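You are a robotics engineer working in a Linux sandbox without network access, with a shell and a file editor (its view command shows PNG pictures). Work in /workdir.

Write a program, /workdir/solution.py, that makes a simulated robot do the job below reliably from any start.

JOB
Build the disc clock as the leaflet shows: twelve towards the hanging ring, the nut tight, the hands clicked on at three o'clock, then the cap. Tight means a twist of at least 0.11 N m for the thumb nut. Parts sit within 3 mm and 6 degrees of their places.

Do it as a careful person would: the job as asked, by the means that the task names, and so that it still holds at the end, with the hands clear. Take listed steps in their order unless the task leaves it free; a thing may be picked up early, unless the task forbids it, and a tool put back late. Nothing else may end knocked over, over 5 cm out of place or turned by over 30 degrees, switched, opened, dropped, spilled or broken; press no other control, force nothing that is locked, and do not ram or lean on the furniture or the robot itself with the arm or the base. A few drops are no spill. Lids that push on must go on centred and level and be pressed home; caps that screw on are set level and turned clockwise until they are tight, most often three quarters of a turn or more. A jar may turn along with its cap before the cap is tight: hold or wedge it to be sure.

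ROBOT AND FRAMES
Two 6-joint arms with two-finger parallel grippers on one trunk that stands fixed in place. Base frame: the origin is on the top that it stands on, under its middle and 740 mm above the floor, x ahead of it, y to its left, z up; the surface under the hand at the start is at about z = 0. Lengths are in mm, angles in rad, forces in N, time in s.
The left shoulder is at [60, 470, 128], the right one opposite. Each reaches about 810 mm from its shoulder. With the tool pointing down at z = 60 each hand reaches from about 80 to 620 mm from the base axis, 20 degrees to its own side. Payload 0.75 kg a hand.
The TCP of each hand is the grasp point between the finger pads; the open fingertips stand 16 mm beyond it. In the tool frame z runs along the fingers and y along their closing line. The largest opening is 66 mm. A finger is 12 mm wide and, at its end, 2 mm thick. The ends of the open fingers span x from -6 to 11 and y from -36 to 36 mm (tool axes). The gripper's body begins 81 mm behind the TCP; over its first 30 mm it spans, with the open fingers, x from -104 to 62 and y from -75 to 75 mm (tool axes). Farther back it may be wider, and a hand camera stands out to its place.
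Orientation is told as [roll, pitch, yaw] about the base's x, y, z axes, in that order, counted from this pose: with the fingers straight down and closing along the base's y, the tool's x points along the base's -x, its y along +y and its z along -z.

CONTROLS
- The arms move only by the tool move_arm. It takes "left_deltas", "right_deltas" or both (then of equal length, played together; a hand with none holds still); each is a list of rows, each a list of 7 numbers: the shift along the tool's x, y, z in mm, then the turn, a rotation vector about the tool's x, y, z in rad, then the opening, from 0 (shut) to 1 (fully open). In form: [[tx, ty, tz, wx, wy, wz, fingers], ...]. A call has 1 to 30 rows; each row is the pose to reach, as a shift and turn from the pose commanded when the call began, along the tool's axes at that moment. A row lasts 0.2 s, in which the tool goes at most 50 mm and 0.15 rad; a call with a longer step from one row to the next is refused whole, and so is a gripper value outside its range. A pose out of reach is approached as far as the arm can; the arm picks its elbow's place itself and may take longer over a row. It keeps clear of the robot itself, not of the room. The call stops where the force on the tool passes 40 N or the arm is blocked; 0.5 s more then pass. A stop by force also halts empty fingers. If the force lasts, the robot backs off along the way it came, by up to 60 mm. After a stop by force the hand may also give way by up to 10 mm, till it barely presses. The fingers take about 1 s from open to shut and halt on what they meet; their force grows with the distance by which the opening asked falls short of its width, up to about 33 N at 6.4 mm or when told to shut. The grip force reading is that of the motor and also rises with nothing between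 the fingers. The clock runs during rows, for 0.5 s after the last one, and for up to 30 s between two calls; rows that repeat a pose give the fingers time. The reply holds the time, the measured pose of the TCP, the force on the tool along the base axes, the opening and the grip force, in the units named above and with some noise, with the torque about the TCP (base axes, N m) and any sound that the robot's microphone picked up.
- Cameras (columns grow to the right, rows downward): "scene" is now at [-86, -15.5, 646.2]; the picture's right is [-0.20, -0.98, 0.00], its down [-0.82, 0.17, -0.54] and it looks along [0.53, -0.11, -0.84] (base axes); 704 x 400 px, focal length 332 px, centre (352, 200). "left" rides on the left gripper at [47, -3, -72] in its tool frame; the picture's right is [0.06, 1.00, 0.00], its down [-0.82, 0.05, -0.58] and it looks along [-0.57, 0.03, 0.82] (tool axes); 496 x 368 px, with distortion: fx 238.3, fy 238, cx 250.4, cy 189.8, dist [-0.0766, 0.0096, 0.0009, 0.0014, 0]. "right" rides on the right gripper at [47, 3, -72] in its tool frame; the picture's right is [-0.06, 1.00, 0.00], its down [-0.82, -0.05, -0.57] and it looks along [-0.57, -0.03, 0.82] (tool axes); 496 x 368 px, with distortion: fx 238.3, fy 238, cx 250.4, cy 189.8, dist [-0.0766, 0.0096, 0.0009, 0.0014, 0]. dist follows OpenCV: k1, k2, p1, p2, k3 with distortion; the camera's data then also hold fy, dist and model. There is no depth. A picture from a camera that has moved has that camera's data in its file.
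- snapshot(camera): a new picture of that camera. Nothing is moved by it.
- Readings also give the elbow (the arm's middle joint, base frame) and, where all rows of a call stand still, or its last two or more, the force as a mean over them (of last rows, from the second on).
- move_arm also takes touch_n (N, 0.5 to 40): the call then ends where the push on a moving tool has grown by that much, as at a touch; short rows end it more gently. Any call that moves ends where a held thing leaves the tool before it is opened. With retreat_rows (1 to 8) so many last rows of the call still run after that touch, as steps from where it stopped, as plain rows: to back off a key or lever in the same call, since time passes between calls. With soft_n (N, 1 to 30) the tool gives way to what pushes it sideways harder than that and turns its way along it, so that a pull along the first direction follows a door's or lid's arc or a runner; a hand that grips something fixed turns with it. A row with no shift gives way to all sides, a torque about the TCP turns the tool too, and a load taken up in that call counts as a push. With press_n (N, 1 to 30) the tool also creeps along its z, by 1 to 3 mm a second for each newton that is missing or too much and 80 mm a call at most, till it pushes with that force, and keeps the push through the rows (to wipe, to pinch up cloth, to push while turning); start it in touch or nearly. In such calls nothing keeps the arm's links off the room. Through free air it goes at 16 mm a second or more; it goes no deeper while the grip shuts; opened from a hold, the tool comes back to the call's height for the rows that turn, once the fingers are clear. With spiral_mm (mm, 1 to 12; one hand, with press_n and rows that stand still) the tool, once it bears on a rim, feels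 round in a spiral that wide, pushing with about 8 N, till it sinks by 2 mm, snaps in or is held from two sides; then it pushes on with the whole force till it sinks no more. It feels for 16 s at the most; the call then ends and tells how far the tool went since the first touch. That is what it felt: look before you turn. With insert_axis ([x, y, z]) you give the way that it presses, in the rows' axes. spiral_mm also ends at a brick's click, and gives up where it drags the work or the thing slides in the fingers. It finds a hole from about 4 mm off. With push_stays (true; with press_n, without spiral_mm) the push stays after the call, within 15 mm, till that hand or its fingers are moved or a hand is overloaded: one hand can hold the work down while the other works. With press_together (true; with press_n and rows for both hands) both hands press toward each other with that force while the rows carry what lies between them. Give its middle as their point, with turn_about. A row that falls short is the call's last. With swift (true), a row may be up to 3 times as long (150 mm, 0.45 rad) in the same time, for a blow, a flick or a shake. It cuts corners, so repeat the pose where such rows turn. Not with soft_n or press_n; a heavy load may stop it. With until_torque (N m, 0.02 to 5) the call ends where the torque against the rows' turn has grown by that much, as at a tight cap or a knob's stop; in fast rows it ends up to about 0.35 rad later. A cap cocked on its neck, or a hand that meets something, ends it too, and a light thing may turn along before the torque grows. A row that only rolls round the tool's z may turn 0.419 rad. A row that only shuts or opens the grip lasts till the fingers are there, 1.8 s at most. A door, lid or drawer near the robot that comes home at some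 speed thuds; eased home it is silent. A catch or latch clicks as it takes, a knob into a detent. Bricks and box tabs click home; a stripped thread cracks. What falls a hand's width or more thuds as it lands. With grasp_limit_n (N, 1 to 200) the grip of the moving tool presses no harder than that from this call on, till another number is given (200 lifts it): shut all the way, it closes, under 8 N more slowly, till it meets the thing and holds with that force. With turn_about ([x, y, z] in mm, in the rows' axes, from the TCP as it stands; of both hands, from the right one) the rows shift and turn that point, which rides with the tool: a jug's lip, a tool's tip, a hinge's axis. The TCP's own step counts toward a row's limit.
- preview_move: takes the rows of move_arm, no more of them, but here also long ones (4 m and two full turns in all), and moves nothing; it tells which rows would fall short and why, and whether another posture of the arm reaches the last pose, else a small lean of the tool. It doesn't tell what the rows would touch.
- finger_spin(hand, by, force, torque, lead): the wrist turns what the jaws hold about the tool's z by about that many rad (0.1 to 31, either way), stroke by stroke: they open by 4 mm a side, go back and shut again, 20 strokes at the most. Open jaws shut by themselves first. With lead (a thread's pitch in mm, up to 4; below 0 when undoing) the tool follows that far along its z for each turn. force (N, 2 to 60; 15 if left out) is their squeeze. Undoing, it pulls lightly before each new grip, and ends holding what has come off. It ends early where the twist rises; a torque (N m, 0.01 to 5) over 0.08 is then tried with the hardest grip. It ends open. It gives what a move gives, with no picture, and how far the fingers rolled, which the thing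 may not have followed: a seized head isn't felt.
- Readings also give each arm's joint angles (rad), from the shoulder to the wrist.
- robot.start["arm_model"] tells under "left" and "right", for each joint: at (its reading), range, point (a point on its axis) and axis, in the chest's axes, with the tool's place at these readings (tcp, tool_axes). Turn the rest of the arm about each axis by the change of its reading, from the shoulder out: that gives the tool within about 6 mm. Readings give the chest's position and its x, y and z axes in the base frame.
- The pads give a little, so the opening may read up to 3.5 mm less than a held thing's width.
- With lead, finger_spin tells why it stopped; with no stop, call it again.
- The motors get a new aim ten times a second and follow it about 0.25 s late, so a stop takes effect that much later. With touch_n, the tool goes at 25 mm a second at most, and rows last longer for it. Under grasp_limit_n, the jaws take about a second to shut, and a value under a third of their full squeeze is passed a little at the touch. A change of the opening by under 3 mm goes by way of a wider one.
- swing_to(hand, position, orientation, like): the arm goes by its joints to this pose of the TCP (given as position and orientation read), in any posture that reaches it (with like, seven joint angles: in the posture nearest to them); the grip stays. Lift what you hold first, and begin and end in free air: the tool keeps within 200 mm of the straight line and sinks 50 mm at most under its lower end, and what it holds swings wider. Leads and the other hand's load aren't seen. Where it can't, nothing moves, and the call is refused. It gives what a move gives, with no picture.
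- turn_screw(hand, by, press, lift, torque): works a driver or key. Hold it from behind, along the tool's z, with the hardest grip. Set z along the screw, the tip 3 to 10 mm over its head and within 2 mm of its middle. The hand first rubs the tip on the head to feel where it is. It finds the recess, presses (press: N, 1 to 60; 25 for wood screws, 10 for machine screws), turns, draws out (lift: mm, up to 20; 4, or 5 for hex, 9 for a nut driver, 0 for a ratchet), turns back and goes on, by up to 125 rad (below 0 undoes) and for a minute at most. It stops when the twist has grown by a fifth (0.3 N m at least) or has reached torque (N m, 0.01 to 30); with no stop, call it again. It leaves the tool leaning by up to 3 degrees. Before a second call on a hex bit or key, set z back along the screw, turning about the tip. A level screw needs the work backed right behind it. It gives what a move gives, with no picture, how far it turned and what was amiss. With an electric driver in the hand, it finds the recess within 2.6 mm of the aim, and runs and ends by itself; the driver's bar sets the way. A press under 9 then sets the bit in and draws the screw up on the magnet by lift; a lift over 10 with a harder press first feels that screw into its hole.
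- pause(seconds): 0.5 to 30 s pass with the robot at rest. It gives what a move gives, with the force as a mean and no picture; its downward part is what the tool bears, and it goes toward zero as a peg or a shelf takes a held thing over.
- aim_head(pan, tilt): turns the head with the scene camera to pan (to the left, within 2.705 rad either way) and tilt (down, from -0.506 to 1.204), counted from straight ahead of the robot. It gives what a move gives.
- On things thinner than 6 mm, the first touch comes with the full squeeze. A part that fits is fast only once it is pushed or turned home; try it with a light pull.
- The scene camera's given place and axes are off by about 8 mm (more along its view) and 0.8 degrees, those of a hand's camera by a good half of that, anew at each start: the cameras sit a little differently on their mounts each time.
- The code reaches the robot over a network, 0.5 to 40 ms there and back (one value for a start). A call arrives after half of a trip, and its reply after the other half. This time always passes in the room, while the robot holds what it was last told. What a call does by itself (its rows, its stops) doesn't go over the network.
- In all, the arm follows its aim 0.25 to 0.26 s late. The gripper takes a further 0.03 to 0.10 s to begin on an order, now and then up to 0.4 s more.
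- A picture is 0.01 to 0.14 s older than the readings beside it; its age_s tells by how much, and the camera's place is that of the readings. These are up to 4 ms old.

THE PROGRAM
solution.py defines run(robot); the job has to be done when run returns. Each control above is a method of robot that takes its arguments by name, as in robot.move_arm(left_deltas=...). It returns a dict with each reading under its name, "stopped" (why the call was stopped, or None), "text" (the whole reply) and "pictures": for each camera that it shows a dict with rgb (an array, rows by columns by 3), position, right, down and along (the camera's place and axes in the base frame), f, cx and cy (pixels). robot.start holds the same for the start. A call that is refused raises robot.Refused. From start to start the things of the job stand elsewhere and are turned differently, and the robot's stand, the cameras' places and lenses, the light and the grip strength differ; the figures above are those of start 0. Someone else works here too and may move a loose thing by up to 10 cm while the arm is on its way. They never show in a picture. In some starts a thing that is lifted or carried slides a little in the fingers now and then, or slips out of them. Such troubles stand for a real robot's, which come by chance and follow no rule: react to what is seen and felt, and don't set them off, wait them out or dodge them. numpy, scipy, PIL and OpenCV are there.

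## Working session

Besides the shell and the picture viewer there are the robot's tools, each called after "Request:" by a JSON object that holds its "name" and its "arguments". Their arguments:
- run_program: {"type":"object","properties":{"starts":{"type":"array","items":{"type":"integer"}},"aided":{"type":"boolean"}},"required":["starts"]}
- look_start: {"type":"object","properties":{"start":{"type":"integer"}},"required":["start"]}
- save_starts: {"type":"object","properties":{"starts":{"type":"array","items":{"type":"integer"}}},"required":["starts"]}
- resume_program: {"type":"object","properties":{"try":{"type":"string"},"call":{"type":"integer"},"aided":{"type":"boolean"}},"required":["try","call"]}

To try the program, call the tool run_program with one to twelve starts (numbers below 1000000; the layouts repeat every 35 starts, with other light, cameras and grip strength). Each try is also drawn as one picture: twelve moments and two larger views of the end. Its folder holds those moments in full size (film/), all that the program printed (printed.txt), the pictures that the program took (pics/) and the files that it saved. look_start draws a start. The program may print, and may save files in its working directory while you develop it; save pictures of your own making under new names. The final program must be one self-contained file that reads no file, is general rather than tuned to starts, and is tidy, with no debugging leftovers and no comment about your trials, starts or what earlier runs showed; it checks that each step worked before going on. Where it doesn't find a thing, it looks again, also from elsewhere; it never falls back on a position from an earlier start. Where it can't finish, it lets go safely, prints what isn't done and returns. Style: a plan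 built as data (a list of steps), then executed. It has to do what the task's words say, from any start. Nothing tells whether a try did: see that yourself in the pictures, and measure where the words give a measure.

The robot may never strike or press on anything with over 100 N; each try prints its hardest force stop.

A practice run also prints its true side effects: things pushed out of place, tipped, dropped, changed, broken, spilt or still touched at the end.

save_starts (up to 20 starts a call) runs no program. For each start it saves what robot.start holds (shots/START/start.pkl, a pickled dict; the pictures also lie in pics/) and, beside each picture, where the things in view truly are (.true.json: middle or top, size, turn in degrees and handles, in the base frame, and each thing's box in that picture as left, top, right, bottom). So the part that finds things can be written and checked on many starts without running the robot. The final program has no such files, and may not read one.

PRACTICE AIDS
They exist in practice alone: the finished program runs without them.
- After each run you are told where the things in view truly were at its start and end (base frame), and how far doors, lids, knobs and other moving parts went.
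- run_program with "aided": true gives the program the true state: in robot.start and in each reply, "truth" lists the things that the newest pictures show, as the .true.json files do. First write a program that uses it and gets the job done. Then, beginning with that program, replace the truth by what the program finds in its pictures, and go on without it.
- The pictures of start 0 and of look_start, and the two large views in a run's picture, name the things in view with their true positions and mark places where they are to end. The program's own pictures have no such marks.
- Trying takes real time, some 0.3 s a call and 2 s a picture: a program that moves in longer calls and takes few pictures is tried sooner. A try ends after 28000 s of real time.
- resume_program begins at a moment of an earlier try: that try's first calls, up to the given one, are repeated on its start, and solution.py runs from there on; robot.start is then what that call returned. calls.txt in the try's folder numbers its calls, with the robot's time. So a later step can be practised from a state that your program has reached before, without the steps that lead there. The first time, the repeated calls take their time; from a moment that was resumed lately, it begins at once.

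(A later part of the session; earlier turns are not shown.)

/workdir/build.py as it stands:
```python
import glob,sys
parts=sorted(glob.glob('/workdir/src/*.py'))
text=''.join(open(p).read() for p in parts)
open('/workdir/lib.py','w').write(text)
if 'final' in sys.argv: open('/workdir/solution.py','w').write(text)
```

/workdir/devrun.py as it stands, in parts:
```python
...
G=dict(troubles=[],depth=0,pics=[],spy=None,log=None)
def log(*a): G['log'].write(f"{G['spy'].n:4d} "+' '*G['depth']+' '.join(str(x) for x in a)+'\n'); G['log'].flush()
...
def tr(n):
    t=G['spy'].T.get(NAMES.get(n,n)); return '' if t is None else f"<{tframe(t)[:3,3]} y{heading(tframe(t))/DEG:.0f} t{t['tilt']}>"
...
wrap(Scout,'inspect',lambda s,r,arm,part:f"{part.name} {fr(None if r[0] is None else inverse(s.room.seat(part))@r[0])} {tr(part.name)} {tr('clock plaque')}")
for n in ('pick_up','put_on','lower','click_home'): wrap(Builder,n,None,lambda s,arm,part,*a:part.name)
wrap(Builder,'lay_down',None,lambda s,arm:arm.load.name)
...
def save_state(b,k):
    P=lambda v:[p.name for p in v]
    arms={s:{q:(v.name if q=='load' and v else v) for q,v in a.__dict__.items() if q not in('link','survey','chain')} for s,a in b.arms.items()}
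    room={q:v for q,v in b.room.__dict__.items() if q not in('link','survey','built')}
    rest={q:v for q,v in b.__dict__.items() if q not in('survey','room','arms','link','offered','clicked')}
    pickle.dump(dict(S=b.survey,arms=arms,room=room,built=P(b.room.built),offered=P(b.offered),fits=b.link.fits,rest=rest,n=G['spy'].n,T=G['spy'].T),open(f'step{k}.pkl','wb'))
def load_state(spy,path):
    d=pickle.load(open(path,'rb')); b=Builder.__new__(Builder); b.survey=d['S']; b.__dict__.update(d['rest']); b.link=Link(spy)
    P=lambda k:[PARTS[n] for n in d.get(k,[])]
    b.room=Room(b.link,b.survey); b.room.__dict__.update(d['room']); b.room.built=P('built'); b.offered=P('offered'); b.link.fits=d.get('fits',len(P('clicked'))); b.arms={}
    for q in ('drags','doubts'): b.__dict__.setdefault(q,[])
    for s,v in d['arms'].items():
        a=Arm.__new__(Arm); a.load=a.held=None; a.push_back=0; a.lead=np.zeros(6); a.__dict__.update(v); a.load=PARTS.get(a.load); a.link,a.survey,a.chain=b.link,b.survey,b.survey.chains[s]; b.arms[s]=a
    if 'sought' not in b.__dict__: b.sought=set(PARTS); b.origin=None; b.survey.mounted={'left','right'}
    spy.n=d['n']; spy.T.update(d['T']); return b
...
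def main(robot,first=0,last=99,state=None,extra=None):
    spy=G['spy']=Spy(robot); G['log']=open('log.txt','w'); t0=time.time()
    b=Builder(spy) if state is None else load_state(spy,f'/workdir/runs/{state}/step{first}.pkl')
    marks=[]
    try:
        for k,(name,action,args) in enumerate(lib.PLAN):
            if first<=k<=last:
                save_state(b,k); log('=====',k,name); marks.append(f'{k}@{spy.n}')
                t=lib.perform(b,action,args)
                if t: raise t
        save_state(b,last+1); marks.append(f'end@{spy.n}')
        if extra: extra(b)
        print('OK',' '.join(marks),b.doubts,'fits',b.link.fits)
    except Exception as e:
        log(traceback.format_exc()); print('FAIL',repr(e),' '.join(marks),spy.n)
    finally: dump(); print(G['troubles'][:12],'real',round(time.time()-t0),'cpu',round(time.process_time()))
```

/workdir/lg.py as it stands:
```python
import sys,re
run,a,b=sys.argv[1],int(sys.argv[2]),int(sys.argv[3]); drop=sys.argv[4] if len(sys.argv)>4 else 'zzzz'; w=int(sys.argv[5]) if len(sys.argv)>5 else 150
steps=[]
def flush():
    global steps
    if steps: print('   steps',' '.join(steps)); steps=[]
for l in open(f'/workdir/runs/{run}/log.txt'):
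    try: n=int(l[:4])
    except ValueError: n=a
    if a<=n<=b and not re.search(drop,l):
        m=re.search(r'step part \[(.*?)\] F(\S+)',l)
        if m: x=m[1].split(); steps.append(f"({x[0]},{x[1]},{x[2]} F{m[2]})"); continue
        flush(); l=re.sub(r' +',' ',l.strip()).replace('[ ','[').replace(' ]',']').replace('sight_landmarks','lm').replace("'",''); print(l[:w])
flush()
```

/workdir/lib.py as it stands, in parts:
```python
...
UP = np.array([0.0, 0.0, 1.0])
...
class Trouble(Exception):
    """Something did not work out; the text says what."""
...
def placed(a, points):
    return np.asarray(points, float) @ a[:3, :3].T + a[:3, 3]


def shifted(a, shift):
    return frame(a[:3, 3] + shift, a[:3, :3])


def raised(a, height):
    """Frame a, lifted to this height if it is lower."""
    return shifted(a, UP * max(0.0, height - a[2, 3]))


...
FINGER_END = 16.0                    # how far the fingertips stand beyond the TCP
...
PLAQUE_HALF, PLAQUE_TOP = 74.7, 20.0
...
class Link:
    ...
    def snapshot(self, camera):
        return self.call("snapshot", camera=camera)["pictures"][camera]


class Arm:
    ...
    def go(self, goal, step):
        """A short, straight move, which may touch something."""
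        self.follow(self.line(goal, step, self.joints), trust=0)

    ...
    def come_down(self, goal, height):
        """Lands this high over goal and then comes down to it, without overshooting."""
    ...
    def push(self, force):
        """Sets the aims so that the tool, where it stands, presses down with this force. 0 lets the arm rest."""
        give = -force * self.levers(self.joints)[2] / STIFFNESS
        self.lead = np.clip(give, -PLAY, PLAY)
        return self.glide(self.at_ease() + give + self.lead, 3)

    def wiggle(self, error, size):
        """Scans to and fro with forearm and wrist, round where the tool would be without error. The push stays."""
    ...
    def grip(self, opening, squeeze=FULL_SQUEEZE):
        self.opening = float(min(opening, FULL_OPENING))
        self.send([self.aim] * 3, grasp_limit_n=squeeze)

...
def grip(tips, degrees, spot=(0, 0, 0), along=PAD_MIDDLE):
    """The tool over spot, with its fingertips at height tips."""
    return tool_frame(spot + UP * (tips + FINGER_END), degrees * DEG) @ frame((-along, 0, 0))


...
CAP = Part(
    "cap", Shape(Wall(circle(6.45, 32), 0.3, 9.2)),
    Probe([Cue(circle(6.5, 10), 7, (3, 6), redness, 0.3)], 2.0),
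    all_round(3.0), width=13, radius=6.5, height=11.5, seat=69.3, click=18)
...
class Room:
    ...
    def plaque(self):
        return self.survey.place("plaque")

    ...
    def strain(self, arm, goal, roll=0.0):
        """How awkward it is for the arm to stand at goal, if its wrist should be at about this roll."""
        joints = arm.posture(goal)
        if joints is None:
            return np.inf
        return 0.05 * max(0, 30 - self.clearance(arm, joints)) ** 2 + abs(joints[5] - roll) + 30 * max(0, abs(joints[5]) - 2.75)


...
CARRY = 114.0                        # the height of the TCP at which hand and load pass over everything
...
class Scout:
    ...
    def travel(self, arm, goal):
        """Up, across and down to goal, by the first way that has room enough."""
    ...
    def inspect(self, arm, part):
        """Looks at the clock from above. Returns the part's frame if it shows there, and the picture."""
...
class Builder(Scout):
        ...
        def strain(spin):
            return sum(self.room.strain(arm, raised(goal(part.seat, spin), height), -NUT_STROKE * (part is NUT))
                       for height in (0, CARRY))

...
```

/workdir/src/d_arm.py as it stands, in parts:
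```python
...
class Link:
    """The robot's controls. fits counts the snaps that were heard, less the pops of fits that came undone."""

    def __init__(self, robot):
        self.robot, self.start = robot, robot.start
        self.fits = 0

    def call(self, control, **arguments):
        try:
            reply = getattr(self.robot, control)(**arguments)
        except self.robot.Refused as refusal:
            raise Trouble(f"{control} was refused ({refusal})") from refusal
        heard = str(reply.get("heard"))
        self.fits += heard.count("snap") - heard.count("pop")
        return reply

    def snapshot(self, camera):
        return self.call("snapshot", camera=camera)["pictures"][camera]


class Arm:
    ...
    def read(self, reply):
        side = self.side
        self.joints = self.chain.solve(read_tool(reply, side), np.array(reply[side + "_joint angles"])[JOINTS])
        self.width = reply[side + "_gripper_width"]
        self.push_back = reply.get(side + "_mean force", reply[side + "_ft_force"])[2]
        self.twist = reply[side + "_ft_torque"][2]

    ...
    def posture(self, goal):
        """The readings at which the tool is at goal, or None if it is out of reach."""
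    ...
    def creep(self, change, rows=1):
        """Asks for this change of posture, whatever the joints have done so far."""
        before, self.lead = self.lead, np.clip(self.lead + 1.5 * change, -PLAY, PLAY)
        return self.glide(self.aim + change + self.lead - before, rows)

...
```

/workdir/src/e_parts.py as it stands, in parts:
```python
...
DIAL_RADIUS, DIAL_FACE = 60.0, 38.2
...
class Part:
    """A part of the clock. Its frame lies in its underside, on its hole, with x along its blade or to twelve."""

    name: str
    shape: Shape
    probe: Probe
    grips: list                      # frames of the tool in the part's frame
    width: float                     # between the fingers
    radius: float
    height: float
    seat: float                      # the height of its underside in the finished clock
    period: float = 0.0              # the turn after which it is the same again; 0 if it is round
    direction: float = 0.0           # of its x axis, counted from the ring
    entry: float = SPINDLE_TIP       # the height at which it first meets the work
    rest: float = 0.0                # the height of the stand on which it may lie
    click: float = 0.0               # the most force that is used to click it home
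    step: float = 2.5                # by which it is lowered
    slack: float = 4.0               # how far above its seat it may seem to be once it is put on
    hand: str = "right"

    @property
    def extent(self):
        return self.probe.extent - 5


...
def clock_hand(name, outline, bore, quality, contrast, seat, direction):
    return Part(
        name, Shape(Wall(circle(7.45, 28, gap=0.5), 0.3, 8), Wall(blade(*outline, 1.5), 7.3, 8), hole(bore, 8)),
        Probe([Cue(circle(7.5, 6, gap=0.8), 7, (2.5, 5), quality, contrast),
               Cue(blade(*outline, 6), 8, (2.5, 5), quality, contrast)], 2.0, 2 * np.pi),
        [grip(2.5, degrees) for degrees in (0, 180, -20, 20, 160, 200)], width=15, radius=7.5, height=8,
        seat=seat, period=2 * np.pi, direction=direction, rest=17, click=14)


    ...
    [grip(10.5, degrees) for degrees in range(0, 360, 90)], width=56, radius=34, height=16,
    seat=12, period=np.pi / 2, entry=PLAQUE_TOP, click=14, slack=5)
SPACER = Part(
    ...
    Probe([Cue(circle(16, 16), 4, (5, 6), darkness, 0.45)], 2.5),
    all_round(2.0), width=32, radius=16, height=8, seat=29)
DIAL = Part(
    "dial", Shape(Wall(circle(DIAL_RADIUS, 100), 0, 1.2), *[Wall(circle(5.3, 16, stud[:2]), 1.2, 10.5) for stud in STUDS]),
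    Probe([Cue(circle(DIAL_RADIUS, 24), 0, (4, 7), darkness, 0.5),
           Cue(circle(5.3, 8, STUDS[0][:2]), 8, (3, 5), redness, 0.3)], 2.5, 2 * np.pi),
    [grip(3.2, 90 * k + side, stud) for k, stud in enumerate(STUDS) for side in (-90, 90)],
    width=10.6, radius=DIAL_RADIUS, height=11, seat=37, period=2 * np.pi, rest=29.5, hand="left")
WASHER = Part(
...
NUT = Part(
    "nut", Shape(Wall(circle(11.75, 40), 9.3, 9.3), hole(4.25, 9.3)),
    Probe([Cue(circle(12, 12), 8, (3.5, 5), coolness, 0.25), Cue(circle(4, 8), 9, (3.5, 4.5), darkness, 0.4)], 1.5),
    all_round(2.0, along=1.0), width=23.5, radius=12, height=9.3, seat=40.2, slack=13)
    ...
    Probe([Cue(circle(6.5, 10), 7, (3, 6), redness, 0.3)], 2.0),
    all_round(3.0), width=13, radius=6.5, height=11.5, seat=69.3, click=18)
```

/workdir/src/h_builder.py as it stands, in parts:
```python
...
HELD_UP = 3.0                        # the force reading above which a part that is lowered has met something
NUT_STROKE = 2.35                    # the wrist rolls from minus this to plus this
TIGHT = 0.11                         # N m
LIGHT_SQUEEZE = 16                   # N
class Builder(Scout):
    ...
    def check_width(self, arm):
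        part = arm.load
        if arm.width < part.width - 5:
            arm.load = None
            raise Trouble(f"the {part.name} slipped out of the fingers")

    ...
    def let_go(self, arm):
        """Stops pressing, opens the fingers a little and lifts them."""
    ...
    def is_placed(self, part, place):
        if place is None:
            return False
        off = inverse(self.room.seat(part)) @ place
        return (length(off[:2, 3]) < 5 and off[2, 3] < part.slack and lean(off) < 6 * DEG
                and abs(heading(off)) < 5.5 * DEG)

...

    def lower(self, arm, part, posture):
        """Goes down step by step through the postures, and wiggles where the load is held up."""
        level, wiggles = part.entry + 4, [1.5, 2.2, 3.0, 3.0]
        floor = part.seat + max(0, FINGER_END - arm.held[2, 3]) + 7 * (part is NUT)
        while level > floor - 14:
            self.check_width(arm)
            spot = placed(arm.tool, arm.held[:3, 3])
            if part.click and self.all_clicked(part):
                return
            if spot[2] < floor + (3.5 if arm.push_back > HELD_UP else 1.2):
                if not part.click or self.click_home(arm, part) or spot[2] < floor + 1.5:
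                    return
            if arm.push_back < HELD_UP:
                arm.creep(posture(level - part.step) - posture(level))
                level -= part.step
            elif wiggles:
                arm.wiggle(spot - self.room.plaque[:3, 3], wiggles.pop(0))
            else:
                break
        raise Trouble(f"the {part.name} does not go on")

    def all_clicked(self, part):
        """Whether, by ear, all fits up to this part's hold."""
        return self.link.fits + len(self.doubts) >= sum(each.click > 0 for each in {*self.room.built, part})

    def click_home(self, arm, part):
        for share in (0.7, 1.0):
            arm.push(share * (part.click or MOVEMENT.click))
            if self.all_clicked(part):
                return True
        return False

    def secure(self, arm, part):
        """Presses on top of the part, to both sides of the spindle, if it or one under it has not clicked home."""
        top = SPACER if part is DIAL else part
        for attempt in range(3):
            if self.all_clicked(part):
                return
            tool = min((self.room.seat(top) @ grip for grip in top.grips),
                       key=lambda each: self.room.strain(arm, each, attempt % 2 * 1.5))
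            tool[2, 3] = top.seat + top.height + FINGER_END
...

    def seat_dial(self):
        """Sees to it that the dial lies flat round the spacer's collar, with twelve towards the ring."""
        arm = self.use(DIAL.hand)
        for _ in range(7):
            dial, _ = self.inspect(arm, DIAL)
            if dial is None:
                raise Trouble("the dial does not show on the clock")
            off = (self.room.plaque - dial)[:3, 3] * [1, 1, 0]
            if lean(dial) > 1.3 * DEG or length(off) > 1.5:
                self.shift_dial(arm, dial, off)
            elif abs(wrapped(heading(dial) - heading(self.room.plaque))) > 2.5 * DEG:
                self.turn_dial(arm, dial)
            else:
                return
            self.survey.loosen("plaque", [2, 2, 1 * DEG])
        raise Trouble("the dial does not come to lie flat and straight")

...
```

```bash
cd /workdir; cat > ex3.py <<'E'
import devrun,lib
from lib import *
from devrun import log,tr,G
def show(b,arm,what):
    b.link.snapshot('right'); 
    T=G['spy'].T
    c=G['spy'].calls[-2][3]
    log(what,'tip',placed(arm.tool,[0,0,16])[2].round(1),'F',c.get('right_mean force'),'fits',b.link.fits,*[n[:4]+tr(n) for n in ('cap','dial','clock plaque')])
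def press(b,arm,tips,opening,yaw,forces,name,wig=False):
    b.inspect(arm,CAP)
    tool=min((b.room.plaque@grip(tips,yaw+d) for d in (0,180)),key=lambda t:b.room.strain(arm,t))
    arm.opening=opening; b.travel(arm,raised(tool,CARRY)); arm.go(shifted(tool,20*UP),6); arm.come_down(tool,14)
    for f in forces:
        arm.push(f); show(b,arm,f'{name} push{f}')
        if b.link.fits>3: break
        if wig:
            arm.wiggle(np.zeros(3),1.5); show(b,arm,f'{name} wiggle{f}')
            if b.link.fits>3: break
    arm.push(0); arm.go(raised(arm.tool,CARRY),6)
    return b.link.fits>3
def extra(b):
    arm=b.arms['right']
    (press(b,arm,80.5,0,0,(24,30),'cap') or press(b,arm,38.2,40,-45,(5,9,14,20,28),'dial') or press(b,arm,38.2,40,-45,(5,9),'dial',True) or press(b,arm,80.5,0,0,(5,9),'cap',True))
    show(b,arm,'end')
def run(robot): devrun.main(robot,first=16,last=15,state='027_start8',extra=extra)
E
```

```text
(no output)
```

Request:
{"name": "resume_program", "arguments": {"try": "027_start8", "call": 473, "aided": true}}

```text
start 8: the program ran to its end; ended at 892 s after 30 calls; force stops 0; side effects: none; picture: runs/029_start8/film.png
truly, at the start (base frame, mm): clock plaque middle [181.0, 34.0, 10.0], turned -84.0 degrees; rubber spacer middle [367.0, -266.0, 5.0], turned 79.0 degrees; painted dial middle [139.0, 235.0, 35.0], turned -38.0 degrees; brass washer middle [273.0, -260.0, 18.0], turned -90.0 degrees; clock movement middle [281.0, -113.0, 40.0], turned -108.0 degrees; thumb nut middle [188.0, -267.0, 14.0], turned 28.0 degrees; hour hand middle [138.0, -194.0, 21.0], turned -90.0 degrees; minute hand middle [147.0, -125.0, 21.0], turned -90.0 degrees; centre cap middle [203.0, -161.0, 15.0], turned -122.0 degrees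; clock leaflet middle [438.0, 40.0, 133.0], turned -90.0 degrees; clock parts board middle [198.0, -185.0, 12.0], turned -90.0 degrees; dial rest middle [139.0, 235.0, 18.0], turned -63.0 degrees
truly, at the end (base frame, mm): clock plaque middle [176.0, 12.0, 10.0], turned -87.0 degrees; painted dial middle [166.0, 11.0, 42.0], turned -89.0 degrees; brass washer middle [167.0, 12.0, 39.0], turned -11.0 degrees; thumb nut middle [167.0, 11.0, 44.0], turned 169.0 degrees; hour hand middle [168.0, -3.0, 55.0], turned -86.0 degrees; minute hand middle [191.0, 13.0, 64.0], turned -87.0 degrees; centre cap middle [167.0, 11.0, 75.0], turned -176.0 degrees; clock parts board middle [198.0, -187.0, 12.0], turned -89.0 degrees; dial rest middle [139.0, 236.0, 18.0], turned -63.0 degrees; clock leaflet middle [438.0, 40.0, 133.0], turned -90.0 degrees
OK end@473 ['a click is missing at or under the cap, though it was pressed home'] fits 4
[] real 103 cpu 1
```

```bash
cd /workdir && python3 lg.py 029_start8 473 620 'search|sight_l|travel| fit |push [0-9]|land' 230 | cut -c1-330
```

```text
475 inspect cap [0.4 -0.2 -0.6] y-0.0 t0.2 <[167. 11. 69.] y-176 t0> <[167. 11.5 0.] y3 t0>
477 go err [-0.3 0.2 -0.6] tip [2.6 0.3 99.9] F-0.7 T0.00 w0.0
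484 come_down err [1. -0.1 0.8] tip [3.9 0. 81.3] F0.8 T-0.01 w0.0
486 cap push24 tip 80.2 F [1.66, 0.43, 21.73] fits 3 cap<[167. 11. 69.] y-176 t0> dial<[166. 11. 37.] y1 t0> cloc<[167. 11.5 0.] y3 t0>
488 cap push30 tip 80.1 F [1.95, 1.28, 27.96] fits 3 cap<[167. 11. 69.] y-176 t1> dial<[166. 11. 37.] y1 t0> cloc<[167. 11.5 0.] y3 t0>
490 go err [0. 1. 2.1] tip [3.4 1. 100.1] F-1.4 T-0.03 w0.0
492 inspect cap [-0.9 -0.8 1.7] y0.0 t0.6 <[167. 11. 69.] y-176 t0> <[167. 11.5 0.] y3 t0>
494 go err [1.3 -0.7 0.6] tip [-0.9 1.4 58.8] F0.8 T-0.02 w39.6
498 !! heard: snap
498 come_down err [0.6 0.2 0.1] tip [-1.6 2.2 38.3] F3.0 T-0.03 w39.6
500 dial push5 tip 38.3 F [0.44, -0.49, 7.83] fits 4 cap<[167. 11. 69.] y-176 t0> dial<[166. 11. 37.] y1 t0> cloc<[167. 11.5 0.] y3 t0>
502 go err [0.1 0.6 1.2] tip [-1.3 3.1 99.2] F-1.4 T0.00 w39.6
503 end tip 99.2 F [0.37, 0.81, -1.39] fits 4 cap<[167. 11. 69.] y-176 t0> dial<[166. 11. 37.] y1 t0> cloc<[167. 11.5 0.] y3 t0>
```

```bash
cd /workdir; python3 - <<'E'
def sub(path,a,b,n=1):
    s=open(path).read(); assert s.count(a)>=1,(path,a); open(path,'w').write(s.replace(a,b) if n==0 else s.replace(a,b,n))
d='src/d_arm.py'
sub(d,'''fits counts the snaps that were heard, less the pops of fits that came undone."""''','''It counts the snaps of fits that are made and the pops of those that come undone."""''')
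sub(d,"        self.fits = 0\n","        self.snaps = self.pops = 0\n")
sub(d,'''        self.fits += heard.count("snap") - heard.count("pop")
''','''        self.snaps += heard.count("snap")
        self.pops += heard.count("pop")
''')
e='src/e_parts.py'
sub(e,"    click: float = 0.0               # the most force that is used to click it home\n","    clicks: bool = False             # whether it snaps into its place\n    straddle: float = 0.0            # the opening at which the fingertips can press on its top\n")
sub(e,"rest=17, click=14)","rest=17, clicks=True, straddle=9)")
sub(e,"entry=PLAQUE_TOP, click=14, slack=5)","entry=PLAQUE_TOP, clicks=True, straddle=34, slack=5)")
sub(e,"height=8, seat=29)","height=8, seat=29, straddle=20)")
sub(e,'rest=29.5, hand="left")','rest=29.5, straddle=38, hand="left")')
sub(e,"seat=69.3, click=18)","seat=69.3, clicks=True)")
h='src/h_builder.py'
s=open(h).read()
a=s.index("    def lower(self"); b=s.index("    def seat_dial")
s=s[:a]+'''    def lower(self, arm, part, posture):
        """Goes down step by step through the postures, and wiggles where the load is held up."""
        level, snaps, wiggles = part.entry + 4, self.link.snaps, [1.5, 2.2, 3.0, 3.0]
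        floor = part.seat + max(0, FINGER_END - arm.held[2, 3]) + 7 * (part is NUT)
        while level > floor - 14:
            self.check_width(arm)
            spot = placed(arm.tool, arm.held[:3, 3])
            if spot[2] < floor + (3.5 if arm.push_back > HELD_UP or self.link.snaps > snaps else 1.2):
                if not part.clicks or self.click_home(arm, snaps) or spot[2] < floor + 1.5:
                    return
            if arm.push_back < HELD_UP:
                arm.creep(posture(level - part.step) - posture(level))
                level -= part.step
            elif wiggles:
                arm.wiggle(spot - self.room.plaque[:3, 3], wiggles.pop(0))
            else:
                break
        raise Trouble(f"the {part.name} does not go on")

    def click_home(self, arm, snaps):
        """Presses till more than so many snaps were heard, and no harder: that could lever the movement out."""
        for force in CLICK_FORCES:
            if self.link.snaps == snaps:
                arm.push(force)
        return self.link.snaps > snaps

    def secure(self, arm, part):
        """Sees to it that, by ear, all fits up to this part's hold. The movement is pressed home through the dial."""
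        def missing():
            return sum(each.clicks for each in parts) - len(self.doubts) - self.link.snaps + self.link.pops

        parts = {*self.room.built, part}
        base = DIAL if DIAL in parts else part
        for top in (base, part if part.clicks else base) * 2:
            if missing() <= 0:
                return
            self.press_on(arm, top)
            if not self.is_placed(part, self.inspect(arm, part)[0]):
                raise Trouble(f"the {part.name} is not in its place")
        self.doubts += [f"a click is missing at or under the {part.name}, though it was pressed"] * missing()

    def press_on(self, arm, part):
        """Presses with the fingertips on a part of the clock, to both sides of the spindle and clear of the blades."""
        top, snaps = DIAL_FACE if part is DIAL else part.seat + part.height, self.link.snaps
        tool = min((self.room.plaque @ grip(top, degrees) for degrees in range(45, 360, 90)),
                   key=lambda each: self.room.strain(arm, each))
        arm.opening = part.straddle
        self.travel(arm, shifted(tool, 20 * UP))
        arm.come_down(tool, 14)
        self.click_home(arm, snaps)
        self.let_go(arm)

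'''+s[b:]
s=s.replace("TIGHT = 0.11 ","CLICK_FORCES = 3, 5, 7, 10, 13\nTIGHT = 0.11 ")
open(h,'w').write(s)
r='devrun.py'
sub(r,"'lower','click_home')","'lower','press_on')")
sub(r,"fits=b.link.fits,","fits=b.link.snaps-b.link.pops,")
sub(r,"b.link.fits=d.get","b.link.snaps=d.get")
sub(r,"'fits',b.link.fits)","'snaps',b.link.snaps,'pops',b.link.pops)")
E
python3 build.py && python3 -c "import devrun" && cat > solution.py <<'E'
import sys; sys.path.insert(0,'/workdir')
import devrun,lib
lib.ATTEMPTS=4
def run(robot): devrun.main(robot)
E
```

```text
(no output)
```

Request:
{"name": "run_program", "arguments": {"starts": [1,26,4,23,18,31], "aided": true}}

```text
start 1: the program ran to its end; ended at 789 s after 436 calls; force stops 0; side effects: none; picture: runs/030_start1/film.png
truly, at the start (base frame, mm): clock plaque middle [161.0, 51.0, 10.0], turned -179.0 degrees; rubber spacer middle [81.0, -215.0, 10.0], turned -131.0 degrees; painted dial middle [174.0, 235.0, 35.0], turned -80.0 degrees; brass washer middle [273.0, -260.0, 18.0], turned -90.0 degrees; clock movement middle [386.0, -234.0, 31.0], turned -112.0 degrees; thumb nut middle [191.0, -286.0, 14.0], turned 46.0 degrees; hour hand middle [138.0, -194.0, 21.0], turned -90.0 degrees; minute hand middle [147.0, -125.0, 21.0], turned -90.0 degrees; centre cap middle [282.0, -167.0, 15.0], turned 162.0 degrees; clock leaflet middle [433.0, 48.0, 133.0], turned -92.0 degrees; dial rest middle [174.0, 235.0, 18.0], turned -105.0 degrees; clock parts board middle [198.0, -185.0, 12.0], turned -90.0 degrees
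truly, at the end (base frame, mm): clock plaque middle [153.0, 31.0, 10.0], turned 177.0 degrees; rubber spacer middle [154.0, 40.0, 34.0], turned -158.0 degrees; painted dial middle [154.0, 40.0, 42.0], turned 159.0 degrees; brass washer middle [154.0, 40.0, 39.0], turned -66.0 degrees; clock movement middle [154.0, 40.0, 43.0], turned 87.0 degrees; thumb nut middle [154.0, 40.0, 44.0], turned -133.0 degrees; hour hand middle [138.0, -194.0, 21.0], turned -90.0 degrees; minute hand middle [147.0, -125.0, 21.0], turned -90.0 degrees; centre cap middle [282.0, -167.0, 15.0], turned 162.0 degrees; dial rest middle [173.0, 236.0, 18.0], turned -105.0 degrees; clock parts board middle [198.0, -185.0, 12.0], turned -90.0 degrees; clock leaflet middle [433.0, 48.0, 133.0], turned -92.0 degrees
FAIL Trouble('the dial has turned with the nut') 0@0 1@4 2@12 3@12 4@23 5@23 6@63 7@140 8@181 9@183 10@260 11@310 12@428 436
['75:the spacer does not sit straight in the fingers', '197:the washer does not sit straight in the fingers', '430:the dial has turned with the nut', '432:the dial has turned with the nut', '434:the dial has turned with the nut', '436:the dial has turned with the nut'] real 1302 cpu 17

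start 26: the program ran to its end; ended at 850 s after 472 calls; force stops 0; side effects: none; picture: runs/030_start26/film.png
truly, at the start (base frame, mm): clock plaque middle [218.0, 109.0, 10.0], turned -174.0 degrees; rubber spacer middle [336.0, -201.0, 5.0], turned -32.0 degrees; painted dial middle [192.0, 321.0, 35.0], turned -53.0 degrees; brass washer middle [273.0, -210.0, 18.0], turned -90.0 degrees; clock movement middle [289.0, -111.0, 40.0], turned 84.0 degrees; thumb nut middle [213.0, -210.0, 14.0], turned -90.0 degrees; hour hand middle [138.0, -144.0, 21.0], turned -90.0 degrees; minute hand middle [147.0, -75.0, 21.0], turned -90.0 degrees; clock leaflet middle [444.0, 62.0, 133.0], turned -87.0 degrees; clock parts board middle [198.0, -135.0, 12.0], turned -90.0 degrees; dial rest middle [192.0, 321.0, 18.0], turned -78.0 degrees
truly, at the end (base frame, mm): clock plaque middle [188.0, 27.0, 10.0], turned 178.0 degrees; rubber spacer middle [188.0, 36.0, 34.0], turned 34.0 degrees; painted dial middle [188.0, 37.0, 42.0], turned 177.0 degrees; brass washer middle [188.0, 36.0, 39.0], turned -42.0 degrees; clock movement middle [188.0, 36.0, 43.0], turned 88.0 degrees; thumb nut middle [188.0, 36.0, 44.0], turned 101.0 degrees; hour hand middle [174.0, 36.0, 55.0], turned 178.0 degrees; minute hand middle [187.0, 12.0, 64.0], turned 178.0 degrees; centre cap middle [188.0, 36.0, 75.0], turned -66.0 degrees; dial rest middle [191.0, 322.0, 18.0], turned -78.0 degrees; clock parts board middle [195.0, -163.0, 12.0], turned -89.0 degrees; clock leaflet middle [444.0, 62.0, 133.0], turned -87.0 degrees; brush box middle [270.0, -673.0, 10.0], turned 1.0 degrees
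OK 0@0 1@4 2@12 3@20 4@30 5@30 6@56 7@106 8@149 9@151 10@196 11@242 12@323 13@325 14@357 15@392 16@471 end@472 [] snaps 6 pops 2
[] real 1431 cpu 21

start 4: the program ran to its end; ended at 839 s after 453 calls; force stops 0; side effects: none; picture: runs/030_start4/film.png
truly, at the start (base frame, mm): clock plaque middle [177.0, 36.0, 10.0], turned -79.0 degrees; rubber spacer middle [31.0, -138.0, 5.0], turned -83.0 degrees; painted dial middle [212.0, 232.0, 35.0], turned -70.0 degrees; brass washer middle [273.0, -260.0, 18.0], turned -90.0 degrees; clock movement middle [65.0, -214.0, 35.0], turned 179.0 degrees; thumb nut middle [160.0, -246.0, 14.0], turned -160.0 degrees; hour hand middle [138.0, -194.0, 21.0], turned -90.0 degrees; minute hand middle [147.0, -125.0, 21.0], turned -90.0 degrees; centre cap middle [175.0, -210.0, 15.0], turned 10.0 degrees; clock leaflet middle [437.0, 15.0, 133.0], turned -95.0 degrees; clock parts board middle [198.0, -185.0, 12.0], turned -90.0 degrees; dial rest middle [212.0, 232.0, 18.0], turned -95.0 degrees; brush box middle [270.0, -723.0, 10.0], turned 1.0 degrees
truly, at the end (base frame, mm): clock plaque middle [164.0, 8.0, 10.0], turned -86.0 degrees; rubber spacer middle [155.0, 6.0, 34.0], turned -172.0 degrees; painted dial middle [154.0, 6.0, 42.0], turned -90.0 degrees; clock movement middle [155.0, 7.0, 43.0], turned -176.0 degrees; thumb nut middle [155.0, 7.0, 44.0], turned -16.0 degrees; hour hand middle [156.0, -7.0, 55.0], turned -86.0 degrees; minute hand middle [179.0, 9.0, 64.0], turned -86.0 degrees; centre cap middle [155.0, 7.0, 75.0], turned 105.0 degrees; clock parts board middle [198.0, -186.0, 12.0], turned -90.0 degrees; dial rest middle [211.0, 232.0, 18.0], turned -95.0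 degrees; clock leaflet middle [437.0, 15.0, 133.0], turned -95.0 degrees; brush box middle [270.0, -723.0, 10.0], turned 1.0 degrees
OK 0@0 1@4 2@12 3@12 4@23 5@23 6@57 7@106 8@147 9@155 10@200 11@240 12@331 13@333 14@369 15@403 16@452 end@453 [] snaps 5 pops 1
[] real 1362 cpu 19

start 23: the program ran to its end; ended at 697 s after 403 calls; force stops 0; side effects: none; picture: runs/030_start23/film.png
truly, at the start (base frame, mm): clock plaque middle [167.0, 51.0, 10.0], turned -78.0 degrees; rubber spacer middle [131.0, -75.0, 12.0], turned -31.0 degrees; painted dial middle [94.0, 262.0, 35.0], turned -58.0 degrees; brass washer middle [223.0, -260.0, 18.0], turned -90.0 degrees; clock movement middle [319.0, -317.0, 31.0], turned -9.0 degrees; thumb nut middle [104.0, -294.0, 12.0], turned -170.0 degrees; hour hand middle [88.0, -194.0, 21.0], turned -90.0 degrees; minute hand middle [97.0, -125.0, 21.0], turned -90.0 degrees; centre cap middle [116.0, -205.0, 15.0], turned 18.0 degrees; clock leaflet middle [394.0, 30.0, 133.0], turned -86.0 degrees; clock parts board middle [148.0, -185.0, 12.0], turned -90.0 degrees; dial rest middle [94.0, 262.0, 18.0], turned -83.0 degrees; brush box middle [220.0, -723.0, 10.0], turned 1.0 degrees
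truly, at the end (base frame, mm): clock plaque middle [167.0, 49.0, 10.0], turned -78.0 degrees; rubber spacer middle [158.0, 48.0, 34.0], turned 54.0 degrees; painted dial middle [159.0, 47.0, 43.0], turned -76.0 degrees; brass washer middle [158.0, 47.0, 39.0], turned -31.0 degrees; clock movement middle [158.0, 47.0, 43.0], turned 102.0 degrees; thumb nut middle [104.0, -294.0, 12.0], turned -170.0 degrees; hour hand middle [88.0, -195.0, 21.0], turned -90.0 degrees; minute hand middle [97.0, -126.0, 21.0], turned -90.0 degrees; centre cap middle [116.0, -205.0, 15.0], turned 18.0 degrees; clock leaflet middle [394.0, 30.0, 133.0], turned -86.0 degrees; dial rest middle [94.0, 262.0, 18.0], turned -83.0 degrees; clock parts board middle [148.0, -185.0, 12.0], turned -90.0 degrees
FAIL Trouble('the nut is not to be found') 0@0 1@4 2@12 3@12 4@23 5@23 6@58 7@129 8@167 9@169 10@220 403
['70:the spacer does not sit straight in the fingers', '267:the nut is not to be found', '310:the nut is not to be found', '358:the nut is not to be found', '403:the nut is not to be found'] real 990 cpu 40

start 18: the program ran to its end; ended at 356 s after 185 calls; force stops 0; side effects: none; picture: runs/030_start18/film.png
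truly, at the start (base frame, mm): clock plaque middle [160.0, 20.0, 10.0], turned -92.0 degrees; rubber spacer middle [33.0, -77.0, 12.0], turned 112.0 degrees; painted dial middle [103.0, 226.0, 35.0], turned -82.0 degrees; brass washer middle [218.0, -254.0, 18.0], turned -89.0 degrees; clock movement middle [47.0, -277.0, 40.0], turned -57.0 degrees; thumb nut middle [140.0, -266.0, 14.0], turned -88.0 degrees; hour hand middle [82.0, -189.0, 21.0], turned -89.0 degrees; minute hand middle [90.0, -120.0, 21.0], turned -89.0 degrees; centre cap middle [174.0, -211.0, 15.0], turned -72.0 degrees; clock parts board middle [142.0, -180.0, 12.0], turned -89.0 degrees; brush box middle [220.0, -723.0, 10.0], turned 1.0 degrees
truly, at the end (base frame, mm): clock plaque middle [158.0, 19.0, 10.0], turned -93.0 degrees; rubber spacer middle [33.0, -77.0, 12.0], turned 112.0 degrees; painted dial middle [103.0, 226.0, 35.0], turned -82.0 degrees; brass washer middle [218.0, -254.0, 18.0], turned -89.0 degrees; clock movement middle [149.0, 19.0, 43.0], turned -93.0 degrees; hour hand middle [82.0, -189.0, 21.0], turned -89.0 degrees; minute hand middle [90.0, -120.0, 21.0], turned -89.0 degrees; centre cap middle [174.0, -211.0, 15.0], turned -72.0 degrees; clock parts board middle [142.0, -180.0, 12.0], turned -89.0 degrees; dial rest middle [103.0, 226.0, 18.0], turned -107.0 degrees; clock leaflet middle [383.0, 26.0, 133.0], turned -87.0 degrees
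FAIL Trouble('the fingers did not get hold of the spacer') 0@0 1@4 2@12 3@12 4@23 5@23 6@90 185
['34:the right arm was stopped (stopped in row 6 (right hand): the held thing left the tool; the commanded pose is now the measured one)', '36:the movement slipped out of the fingers', '60:the movement slipped out of the fingers', '105:the fingers did not get hold of the spacer', '151:the fingers did not get hold of the spacer', '168:the fingers did not get hold of the spacer', '185:the fingers did not get hold of the spacer'] real 620 cpu 13

start 31: the program ran to its end; ended at 977 s after 552 calls; force stops 0; side effects: none; picture: runs/030_start31/film.png
truly, at the start (base frame, mm): clock plaque middle [173.0, 98.0, 10.0], turned -81.0 degrees; rubber spacer middle [89.0, -279.0, 5.0], turned -125.0 degrees; painted dial middle [149.0, 317.0, 35.0], turned -33.0 degrees; brass washer middle [273.0, -210.0, 18.0], turned -90.0 degrees; clock movement middle [67.0, -136.0, 36.0], turned 150.0 degrees; thumb nut middle [213.0, -210.0, 14.0], turned -90.0 degrees; hour hand middle [138.0, -144.0, 21.0], turned -90.0 degrees; minute hand middle [147.0, -75.0, 21.0], turned -90.0 degrees; clock leaflet middle [439.0, 15.0, 133.0], turned -84.0 degrees; clock parts board middle [198.0, -135.0, 12.0], turned -90.0 degrees; dial rest middle [149.0, 317.0, 18.0], turned -58.0 degrees
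truly, at the end (base frame, mm): clock plaque middle [153.0, 46.0, 10.0], turned -89.0 degrees; rubber spacer middle [144.0, 46.0, 34.0], turned 176.0 degrees; painted dial middle [144.0, 47.0, 42.0], turned -91.0 degrees; brass washer middle [144.0, 46.0, 39.0], turned -41.0 degrees; clock movement middle [144.0, 46.0, 43.0], turned -179.0 degrees; thumb nut middle [144.0, 46.0, 44.0], turned 95.0 degrees; hour hand middle [145.0, 32.0, 55.0], turned -88.0 degrees; minute hand middle [168.0, 47.0, 64.0], turned -88.0 degrees; centre cap middle [129.0, 79.0, 45.0], turned 2.0 degrees; dial rest middle [149.0, 316.0, 18.0], turned -58.0 degrees; clock parts board middle [198.0, -136.0, 12.0], turned -90.0 degrees; brush box middle [270.0, -673.0, 10.0], turned 1.0 degrees; clock leaflet middle [439.0, 15.0, 133.0], turned -84.0 degrees
OK 0@0 1@4 2@12 3@20 4@30 5@30 6@63 7@104 8@149 9@156 10@202 11@246 12@370 13@372 14@408 15@441 16@551 end@552 ['a click is missing at or under the cap, though it was pressed'] snaps 6 pops 3
['474:the cap is not in its place', '482:the cap is no longer where it was seen', '495:the cap is not in its place'] real 1598 cpu 23
```

```bash
cd /workdir
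python3 lg.py 030_start1 140 436 'search|sight_l|travel| fit |push 0|grip 3|go err|land' 170 | cut -c1-260 | sed -n '8,140p'
```

```text
154 check_hold > was [1.1 -50. 19.7] y-179.9 t0.1 truth-in-tool [5.7 -50.1 20.] <[175. 235. 47.] y9 t1>
154 check_hold [0.7 -50.5 19.4] y-179.9 t0.5 w9.6
154 put_on > dial
156 check_hold > was [0.7 -50.5 19.4] y-179.9 t0.5 truth-in-tool [0.4 -53.7 19.6] <[159. 57. 87.] y-89 t1>
156 check_hold [0.7 -50.5 19.4] y179.9 t0.9 w9.6
161 lower > dial
   steps (0.1,0.2,72.2 F0.2) (0.2,-0.1,71.8 F0.2) (1.2,-0.7,68.6 F0.7) (1.3,-1.5,65.7 F1.0) (0.9,-0.2,62.5 F1.4) (0.9,-0.8,61.3 F1.3) (1.2,-0.8,58.5 F1.2) (1.3,-1.8,56.2 F1.2) (0.6,-0.1,53.1 F1.0) (1.,-0.7,51.5 F1.2) (0.6,-0.4,49.1 F1.0) (0.9,-0.8,46.4 F1.2) (
178 grip 20.6 tip [214.4 57.2 40.2] F1.1 T0.02 w20.8
181 inspect dial [-0. 0.2 -0.3] y-0.8 t0.5 <[161. 57. 37.] y-89 t0> <[160.8 57. 0.] y-89 t0>
181 ===== 8 centre the dial on the spacer
183 inspect dial [0. 0.2 -0.3] y-0.7 t0.3 <[161. 57. 37.] y-89 t0> <[160.8 57. 0.] y-89 t0>
183 ===== 9 put the washer on
186 locate washer [273.2 -261.2 16.4] y-0.0 t0.3 <[273. -260. 17.] y-90 t0> probe 1.00
186 pick_up > washer
188 locate washer [273.8 -261.4 15.7] y0.0 t2.6 <[273. -260. 17.] y-90 t0> probe 1.00
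194 come_down err [0.7 -0.7 0.4] tip [277.6 -262.1 14.1] F0.6 T0.00 w39.9
195 grip 0 tip [277.9 -261.7 14.] F2.0 T-0.04 w23.8
197 check_hold > was [3.8 0. 14.4] y179.9 t2.7 truth-in-tool [4.4 0.9 12.8] <[274. -259. 34.] y-90 t0>
197 TROUBLE the washer does not sit straight in the fingers
197 lay_down > washer
206 come_down err [-0.8 0.4 -1.6] part [84.6 -400.3 -1.] F0.9 T0.04 w23.8
212 locate washer [246. -343.4 -1.2] y-0.0 t1.9 <[246. -342. 0.] y-88 t0> probe 1.00
212 pick_up > washer
214 locate washer [246.6 -343.8 -1.3] y0.0 t0.7 <[246. -342. 0.] y-88 t0> probe 1.00
218 come_down err [0.2 -0.1 0.1] tip [249.6 -342.4 0.4] F5.2 T0.05 w39.9
219 grip 0 tip [249.2 -342.1 0.4] F7.9 T0.00 w22.4
221 check_hold > was [3.2 0. 17.7] y-149.9 t0.9 truth-in-tool [1.1 0.5 16.7] <[250. -341. 16.] y-82 t1>
221 check_hold [2.2 -0.1 17.5] y-149.9 t0.2 w22.4
221 put_on > washer
223 check_hold > was [2.2 -0.1 17.5] y-149.9 t0.2 truth-in-tool [2.5 1.5 16.4] <[164. 57. 84.] y-37 t1>
223 check_hold [-0.1 -0.1 21.6] y-149.9 t3.5 w22.4
230 lower > washer
   steps (0.1,0.4,76. F-0.2) (0.2,0.9,75.8 F0.5) (0.,0.5,72.6 F-0.3) (0.8,1.4,70.4 F0.5) (0.6,0.7,68. F0.9) (0.9,0.7,67.4 F1.0) (1.1,1.2,66.7 F1.2) (0.6,0.1,62.5 F0.8) (0.6,0.1,62.3 F0.3) (0.7,0.7,62.1 F0.7) (0.6,0.8,59.6 F0.8) (0.8,1.1,58.7 F1.4) (0.7,1.1,57.
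260 inspect washer [0.5 -0.3 0.1] y0.0 t0.6 <[161. 57. 38.] y-36 t0> <[160.8 57. 0.] y-89 t0>
260 ===== 10 start the nut on its thread
262 locate nut [190.7 -287.4 9.2] y-0.0 t0.6 <[191. -286. 9.] y46 t0> probe 0.84
262 pick_up > nut
264 locate nut [190.8 -287.5 8.8] y-0.0 t0.2 <[191. -286. 9.] y46 t0> probe 0.83
269 come_down err [1. 0.5 -0.2] tip [192.8 -286.8 10.6] F1.5 T-0.06 w38.0
270 grip 0 tip [192.5 -287.4 10.2] F3.4 T0.00 w22.8
272 check_hold > was [2.2 -0. 17.8] y-164.5 t0.4 truth-in-tool [1.3 1.1 17.7] <[191. -285. 26.] y46 t1>
272 check_hold [1.4 -0.1 17.6] y-164.5 t0.2 w22.8
272 put_on > nut
275 check_hold > was [1.4 -0.1 17.6] y-164.5 t0.2 truth-in-tool [0.5 -1.3 17.5] <[161. 58. 87.] y-118 t1>
275 check_hold [1.3 -0.1 17.5] y-164.5 t0.5 w22.8
280 lower > nut
   steps (-0.1,0.6,75.2 F0.6) (-0.2,-0.8,71.1 F-0.8) (-0.,0.6,69.1 F0.8) (0.2,1.,67.5 F1.1) (0.1,1.4,66.1 F1.2) (0.2,0.5,62. F0.9) (0.3,1.1,61.5 F1.1) (0.2,0.3,57.7 F0.7) (0.1,0.4,55.3 F0.8) (0.1,0.9,53.1 F0.6) (0.3,1.,51.4 F1.7) (-0.,0.1,47.7 F4.7)
293 !! heard: pop
293 push 4 tip [-1.6 -1.6 48.3] F2.4 T-0.02 w22.8
294 roll 4.71 tip [0.6 -2. 47.1] F6.9 T0.08 w22.8 J5 2.342 lag 0.35
299 inspect nut [-0.8 -0.7 9.4] y0.0 t0.2 <[161. 57. 47.] y-27 t0> <[160.8 57. 0.] y-89 t0>
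299 press_on > dial
306 !! heard: snap
306 come_down err [0.7 0.4 0.3] tip [2.8 2.6 38.5] F3.0 T0.01 w38.0
310 inspect nut [0.8 -0.9 8.6] y0.0 t0.2 <[161. 57. 46.] y-27 t0> <[160.8 57. 0.] y-89 t0>
310 ===== 11 screw the nut tight
319 come_down err [0.6 -0.8 -0.2] tip [-0.6 -1.6 43.8] F1.4 T-0.01 w38.9
320 grip 0 (16,) tip [-1.6 -2.6 41.7] F2.0 T0.02 w23.1
321 push 4 tip [-1.3 -2.7 40.8] F7.7 T0.03 w23.1
322 !! stopped in row 18 (right hand): the torque grew by the amount asked; the commanded pose is now the measured one
322 roll 4.75 tip [1. -5.6 39.6] F-1.7 T-0.08 w23.1 J5 1.958 lag 0.00
333 come_down err [0.6 -1.5 -1.3] tip [-0.5 1.8 41.2] F1.3 T-0.06 w38.3
334 grip 0 (200,) tip [-0.7 1.8 40.8] F3.2 T-0.03 w22.8
334 twist_nut >
335 push 6 tip [-0.6 1.8 40.8] F7.0 T-0.01 w22.8
336 roll 0.04 tip [-0.5 1.9 40.7] F6.9 T0.06 w22.8 J5 -0.514 lag 0.46
337 roll 0.04 tip [-0.5 1.9 40.7] F7.6 T0.03 w22.8 J5 -0.474 lag 0.78
338 roll 0.04 tip [-0.4 1.9 40.7] F7.9 T0.03 w22.8 J5 -0.426 lag 0.57
339 roll 0.04 tip [-0.3 1.9 40.7] F7.7 T0.07 w22.8 J5 -0.380 lag 0.50
340 roll 0.04 tip [-0.2 1.9 40.7] F8.7 T0.07 w22.8 J5 -0.338 lag 0.69
341 roll 0.04 tip [-0.1 1.9 40.7] F7.6 T0.04 w22.8 J5 -0.290 lag 0.55
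342 roll 0.04 tip [-0.1 1.8 40.7] F9.4 T0.07 w22.8 J5 -0.246 lag 0.61
343 roll 0.04 tip [0. 1.8 40.7] F10.6 T0.06 w22.8 J5 -0.205 lag 0.83
344 roll 0.04 tip [0.1 1.9 40.6] F12.9 T0.09 w22.8 J5 -0.155 lag 0.52
345 roll 0.04 tip [0.1 1.8 40.6] F8.2 T0.08 w22.8 J5 -0.112 lag 0.64
346 roll 0.04 tip [0.2 1.8 40.6] F7.7 T0.09 w22.8 J5 -0.065 lag 0.53
347 roll 0.04 tip [0.3 1.8 40.6] F7.7 T0.09 w22.8 J5 -0.020 lag 0.55
348 roll 0.04 tip [0.5 1.8 40.6] F8.9 T0.05 w22.8 J5 0.025 lag 0.50
349 roll 0.04 tip [0.6 1.8 40.6] F8.5 T0.06 w22.8 J5 0.063 lag 0.94
350 roll 0.04 tip [0.7 1.7 40.6] F8.9 T0.06 w22.8 J5 0.116 lag 0.44
351 roll 0.04 tip [0.8 1.6 40.5] F9.5 T0.08 w22.8 J5 0.159 lag 0.59
352 roll 0.04 tip [0.8 1.6 40.5] F11.3 T0.08 w22.8 J5 0.203 lag 0.65
353 roll 0.04 tip [1. 1.6 40.5] F10.5 T0.05 w22.8 J5 0.248 lag 0.61
354 roll 0.04 tip [1. 1.6 40.5] F11.1 T0.07 w22.8 J5 0.292 lag 0.69
355 roll 0.04 tip [1.1 1.6 40.4] F12.9 T0.06 w22.8 J5 0.340 lag 0.52
358 roll -2.69 tip [0.8 3.4 39.] F0.3 T-0.08 w34.6 J5 -2.347 lag -0.21
361 grip 0 (16,) tip [-1.9 -1.7 42.8] F-0.1 T-0.05 w23.1
362 push 4 tip [-1.8 -1.7 42.7] F7.6 T0.02 w23.1
363 roll 4.75 tip [0.4 -3.7 40.2] F7.2 T0.06 w23.1 J5 2.340 lag 0.67
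366 roll -4.69 tip [-0.4 -3. 40.9] F-0.5 T-0.09 w34.3 J5 -2.341 lag -0.47
369 grip 0 (16,) tip [-0.7 0.1 42.6] F-0.0 T-0.03 w23.1
370 push 4 tip [-0.6 0.1 42.5] F4.6 T-0.01 w23.1
371 roll 4.75 tip [0.4 -1.3 40.7] F4.8 T0.08 w23.1 J5 2.340 lag 0.52
374 roll -4.69 tip [0.6 -0.1 41.9] F-0.3 T-0.07 w34.3 J5 -2.346 lag -0.20
377 grip 0 (16,) tip [-2.7 -1.8 43.] F-0.1 T-0.03 w23.1
378 push 4 tip [-2.3 -1.8 42.9] F6.5 T0.01 w23.1
379 roll 4.75 tip [-0.3 -4.2 40.5] F6.5 T0.07 w23.1 J5 2.340 lag 0.58
382 roll -4.69 tip [0.2 -2. 42.4] F-0.4 T-0.04 w34.3 J5 -2.343 lag -0.33
385 grip 0 (16,) tip [-0.3 -0.4 42.8] F-0.2 T-0.03 w23.1
386 push 4 tip [-0.5 -1. 42.8] F4.7 T-0.02 w23.1
387 roll 4.75 tip [-0.6 -1. 40.4] F6.5 T0.09 w23.1 J5 2.335 lag 0.87
390 roll -4.69 tip [-0.6 0.6 41.1] F-0.4 T-0.01 w34.0 J5 -2.347 lag -0.33
393 grip 0 (16,) tip [-0.7 -1.3 43.7] F-0.2 T0.02 w23.1
394 push 4 tip [-0.7 -1.4 43.7] F5.5 T-0.02 w23.1
395 roll 4.75 tip [0.1 -3.7 40.8] F4.8 T0.08 w22.8 J5 2.340 lag 0.72
398 roll -4.69 tip [-0.2 -2.8 41.6] F-0.4 T-0.07 w34.6 J5 -2.345 lag -0.25
401 grip 0 (16,) tip [-0.9 -1.2 43.5] F-0.2 T-0.02 w22.8
402 push 4 tip [-0.9 -1.9 43.4] F5.2 T0.03 w22.8
403 !! stopped in row 18 (right hand): the torque grew by the amount asked; the commanded pose is now the measured one
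403 roll 4.76 tip [1.5 -2.7 42.6] F-0.4 T-0.16 w22.8 J5 1.712 lag 0.00
415 come_down err [-0.4 1.5 0.5] tip [-1.5 4.8 43.] F1.5 T0.01 w38.6
416 grip 0 (200,) tip [-1.6 4. 41.2] F1.9 T0.01 w22.8
416 twist_nut >
417 push 6 tip [-1.6 4. 41.2] F8.1 T-0.01 w22.8
418 roll 0.04 tip [-1.4 4. 41.] F7.4 T0.09 w22.4 J5 -0.506 lag 0.39
419 roll 0.04 tip [-1.2 3.9 40.8] F7.3 T0.09 w22.4 J5 -0.466 lag 0.64
420 roll 0.04 tip [-0.8 3.8 40.2] F7.6 T0.08 w22.4 J5 -0.414 lag 0.23
421 roll 0.04 tip [-0.6 3.9 39.9] F11.4 T0.07 w22.4 J5 -0.375 lag 0.60
422 roll 0.04 tip [-0.5 3.8 39.8] F7.1 T0.12 w22.4 J5 -0.333 lag 0.77
423 roll 0.04 tip [-0.3 3.4 39.8] F6.6 T0.24 w22.4 J5 -0.289 lag 0.85
424 roll 0.04 tip [-0.4 3.3 39.8] F10.8 T0.27 w22.4 J5 -0.246 lag 0.97
425 roll 0.04 tip [-0.2 3.3 39.8] F10.7 T0.30 w22.4 J5 -0.204 lag 1.11
428 ===== 12 check that the dial has stayed straight
430 inspect dial [0.7 -0.3 -0.2] y-17.6 t0.4 <[154. 40. 37.] y-111 t0> <[153.5 40. 0.] y-93 t0>
430 TROUBLE the dial has turned with the nut
432 inspect dial [0.7 -0.3 -0.2] y-17.6 t0.5 <[154. 40. 37.] y-111 t0> <[153.5 40. 0.] y-93 t0>
432 TROUBLE the dial has turned with the nut
434 inspect dial [0.6 -0.2 -0.4] y-17.5 t0.4 <[154. 40. 37.] y-111 t0> <[153.5 40. 0.] y-93 t0>
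434 TROUBLE the dial has turned with the nut
436 inspect dial [0.7 -0.3 -0.3] y-17.7 t0.4 <[154. 40. 37.] y-111 t0> <[153.5 40. 0.] y-93 t0>
436 TROUBLE the dial has turned with the nut
436 Traceback (most recent call last):
File "/workdir/devrun.py", line 113, in main
```

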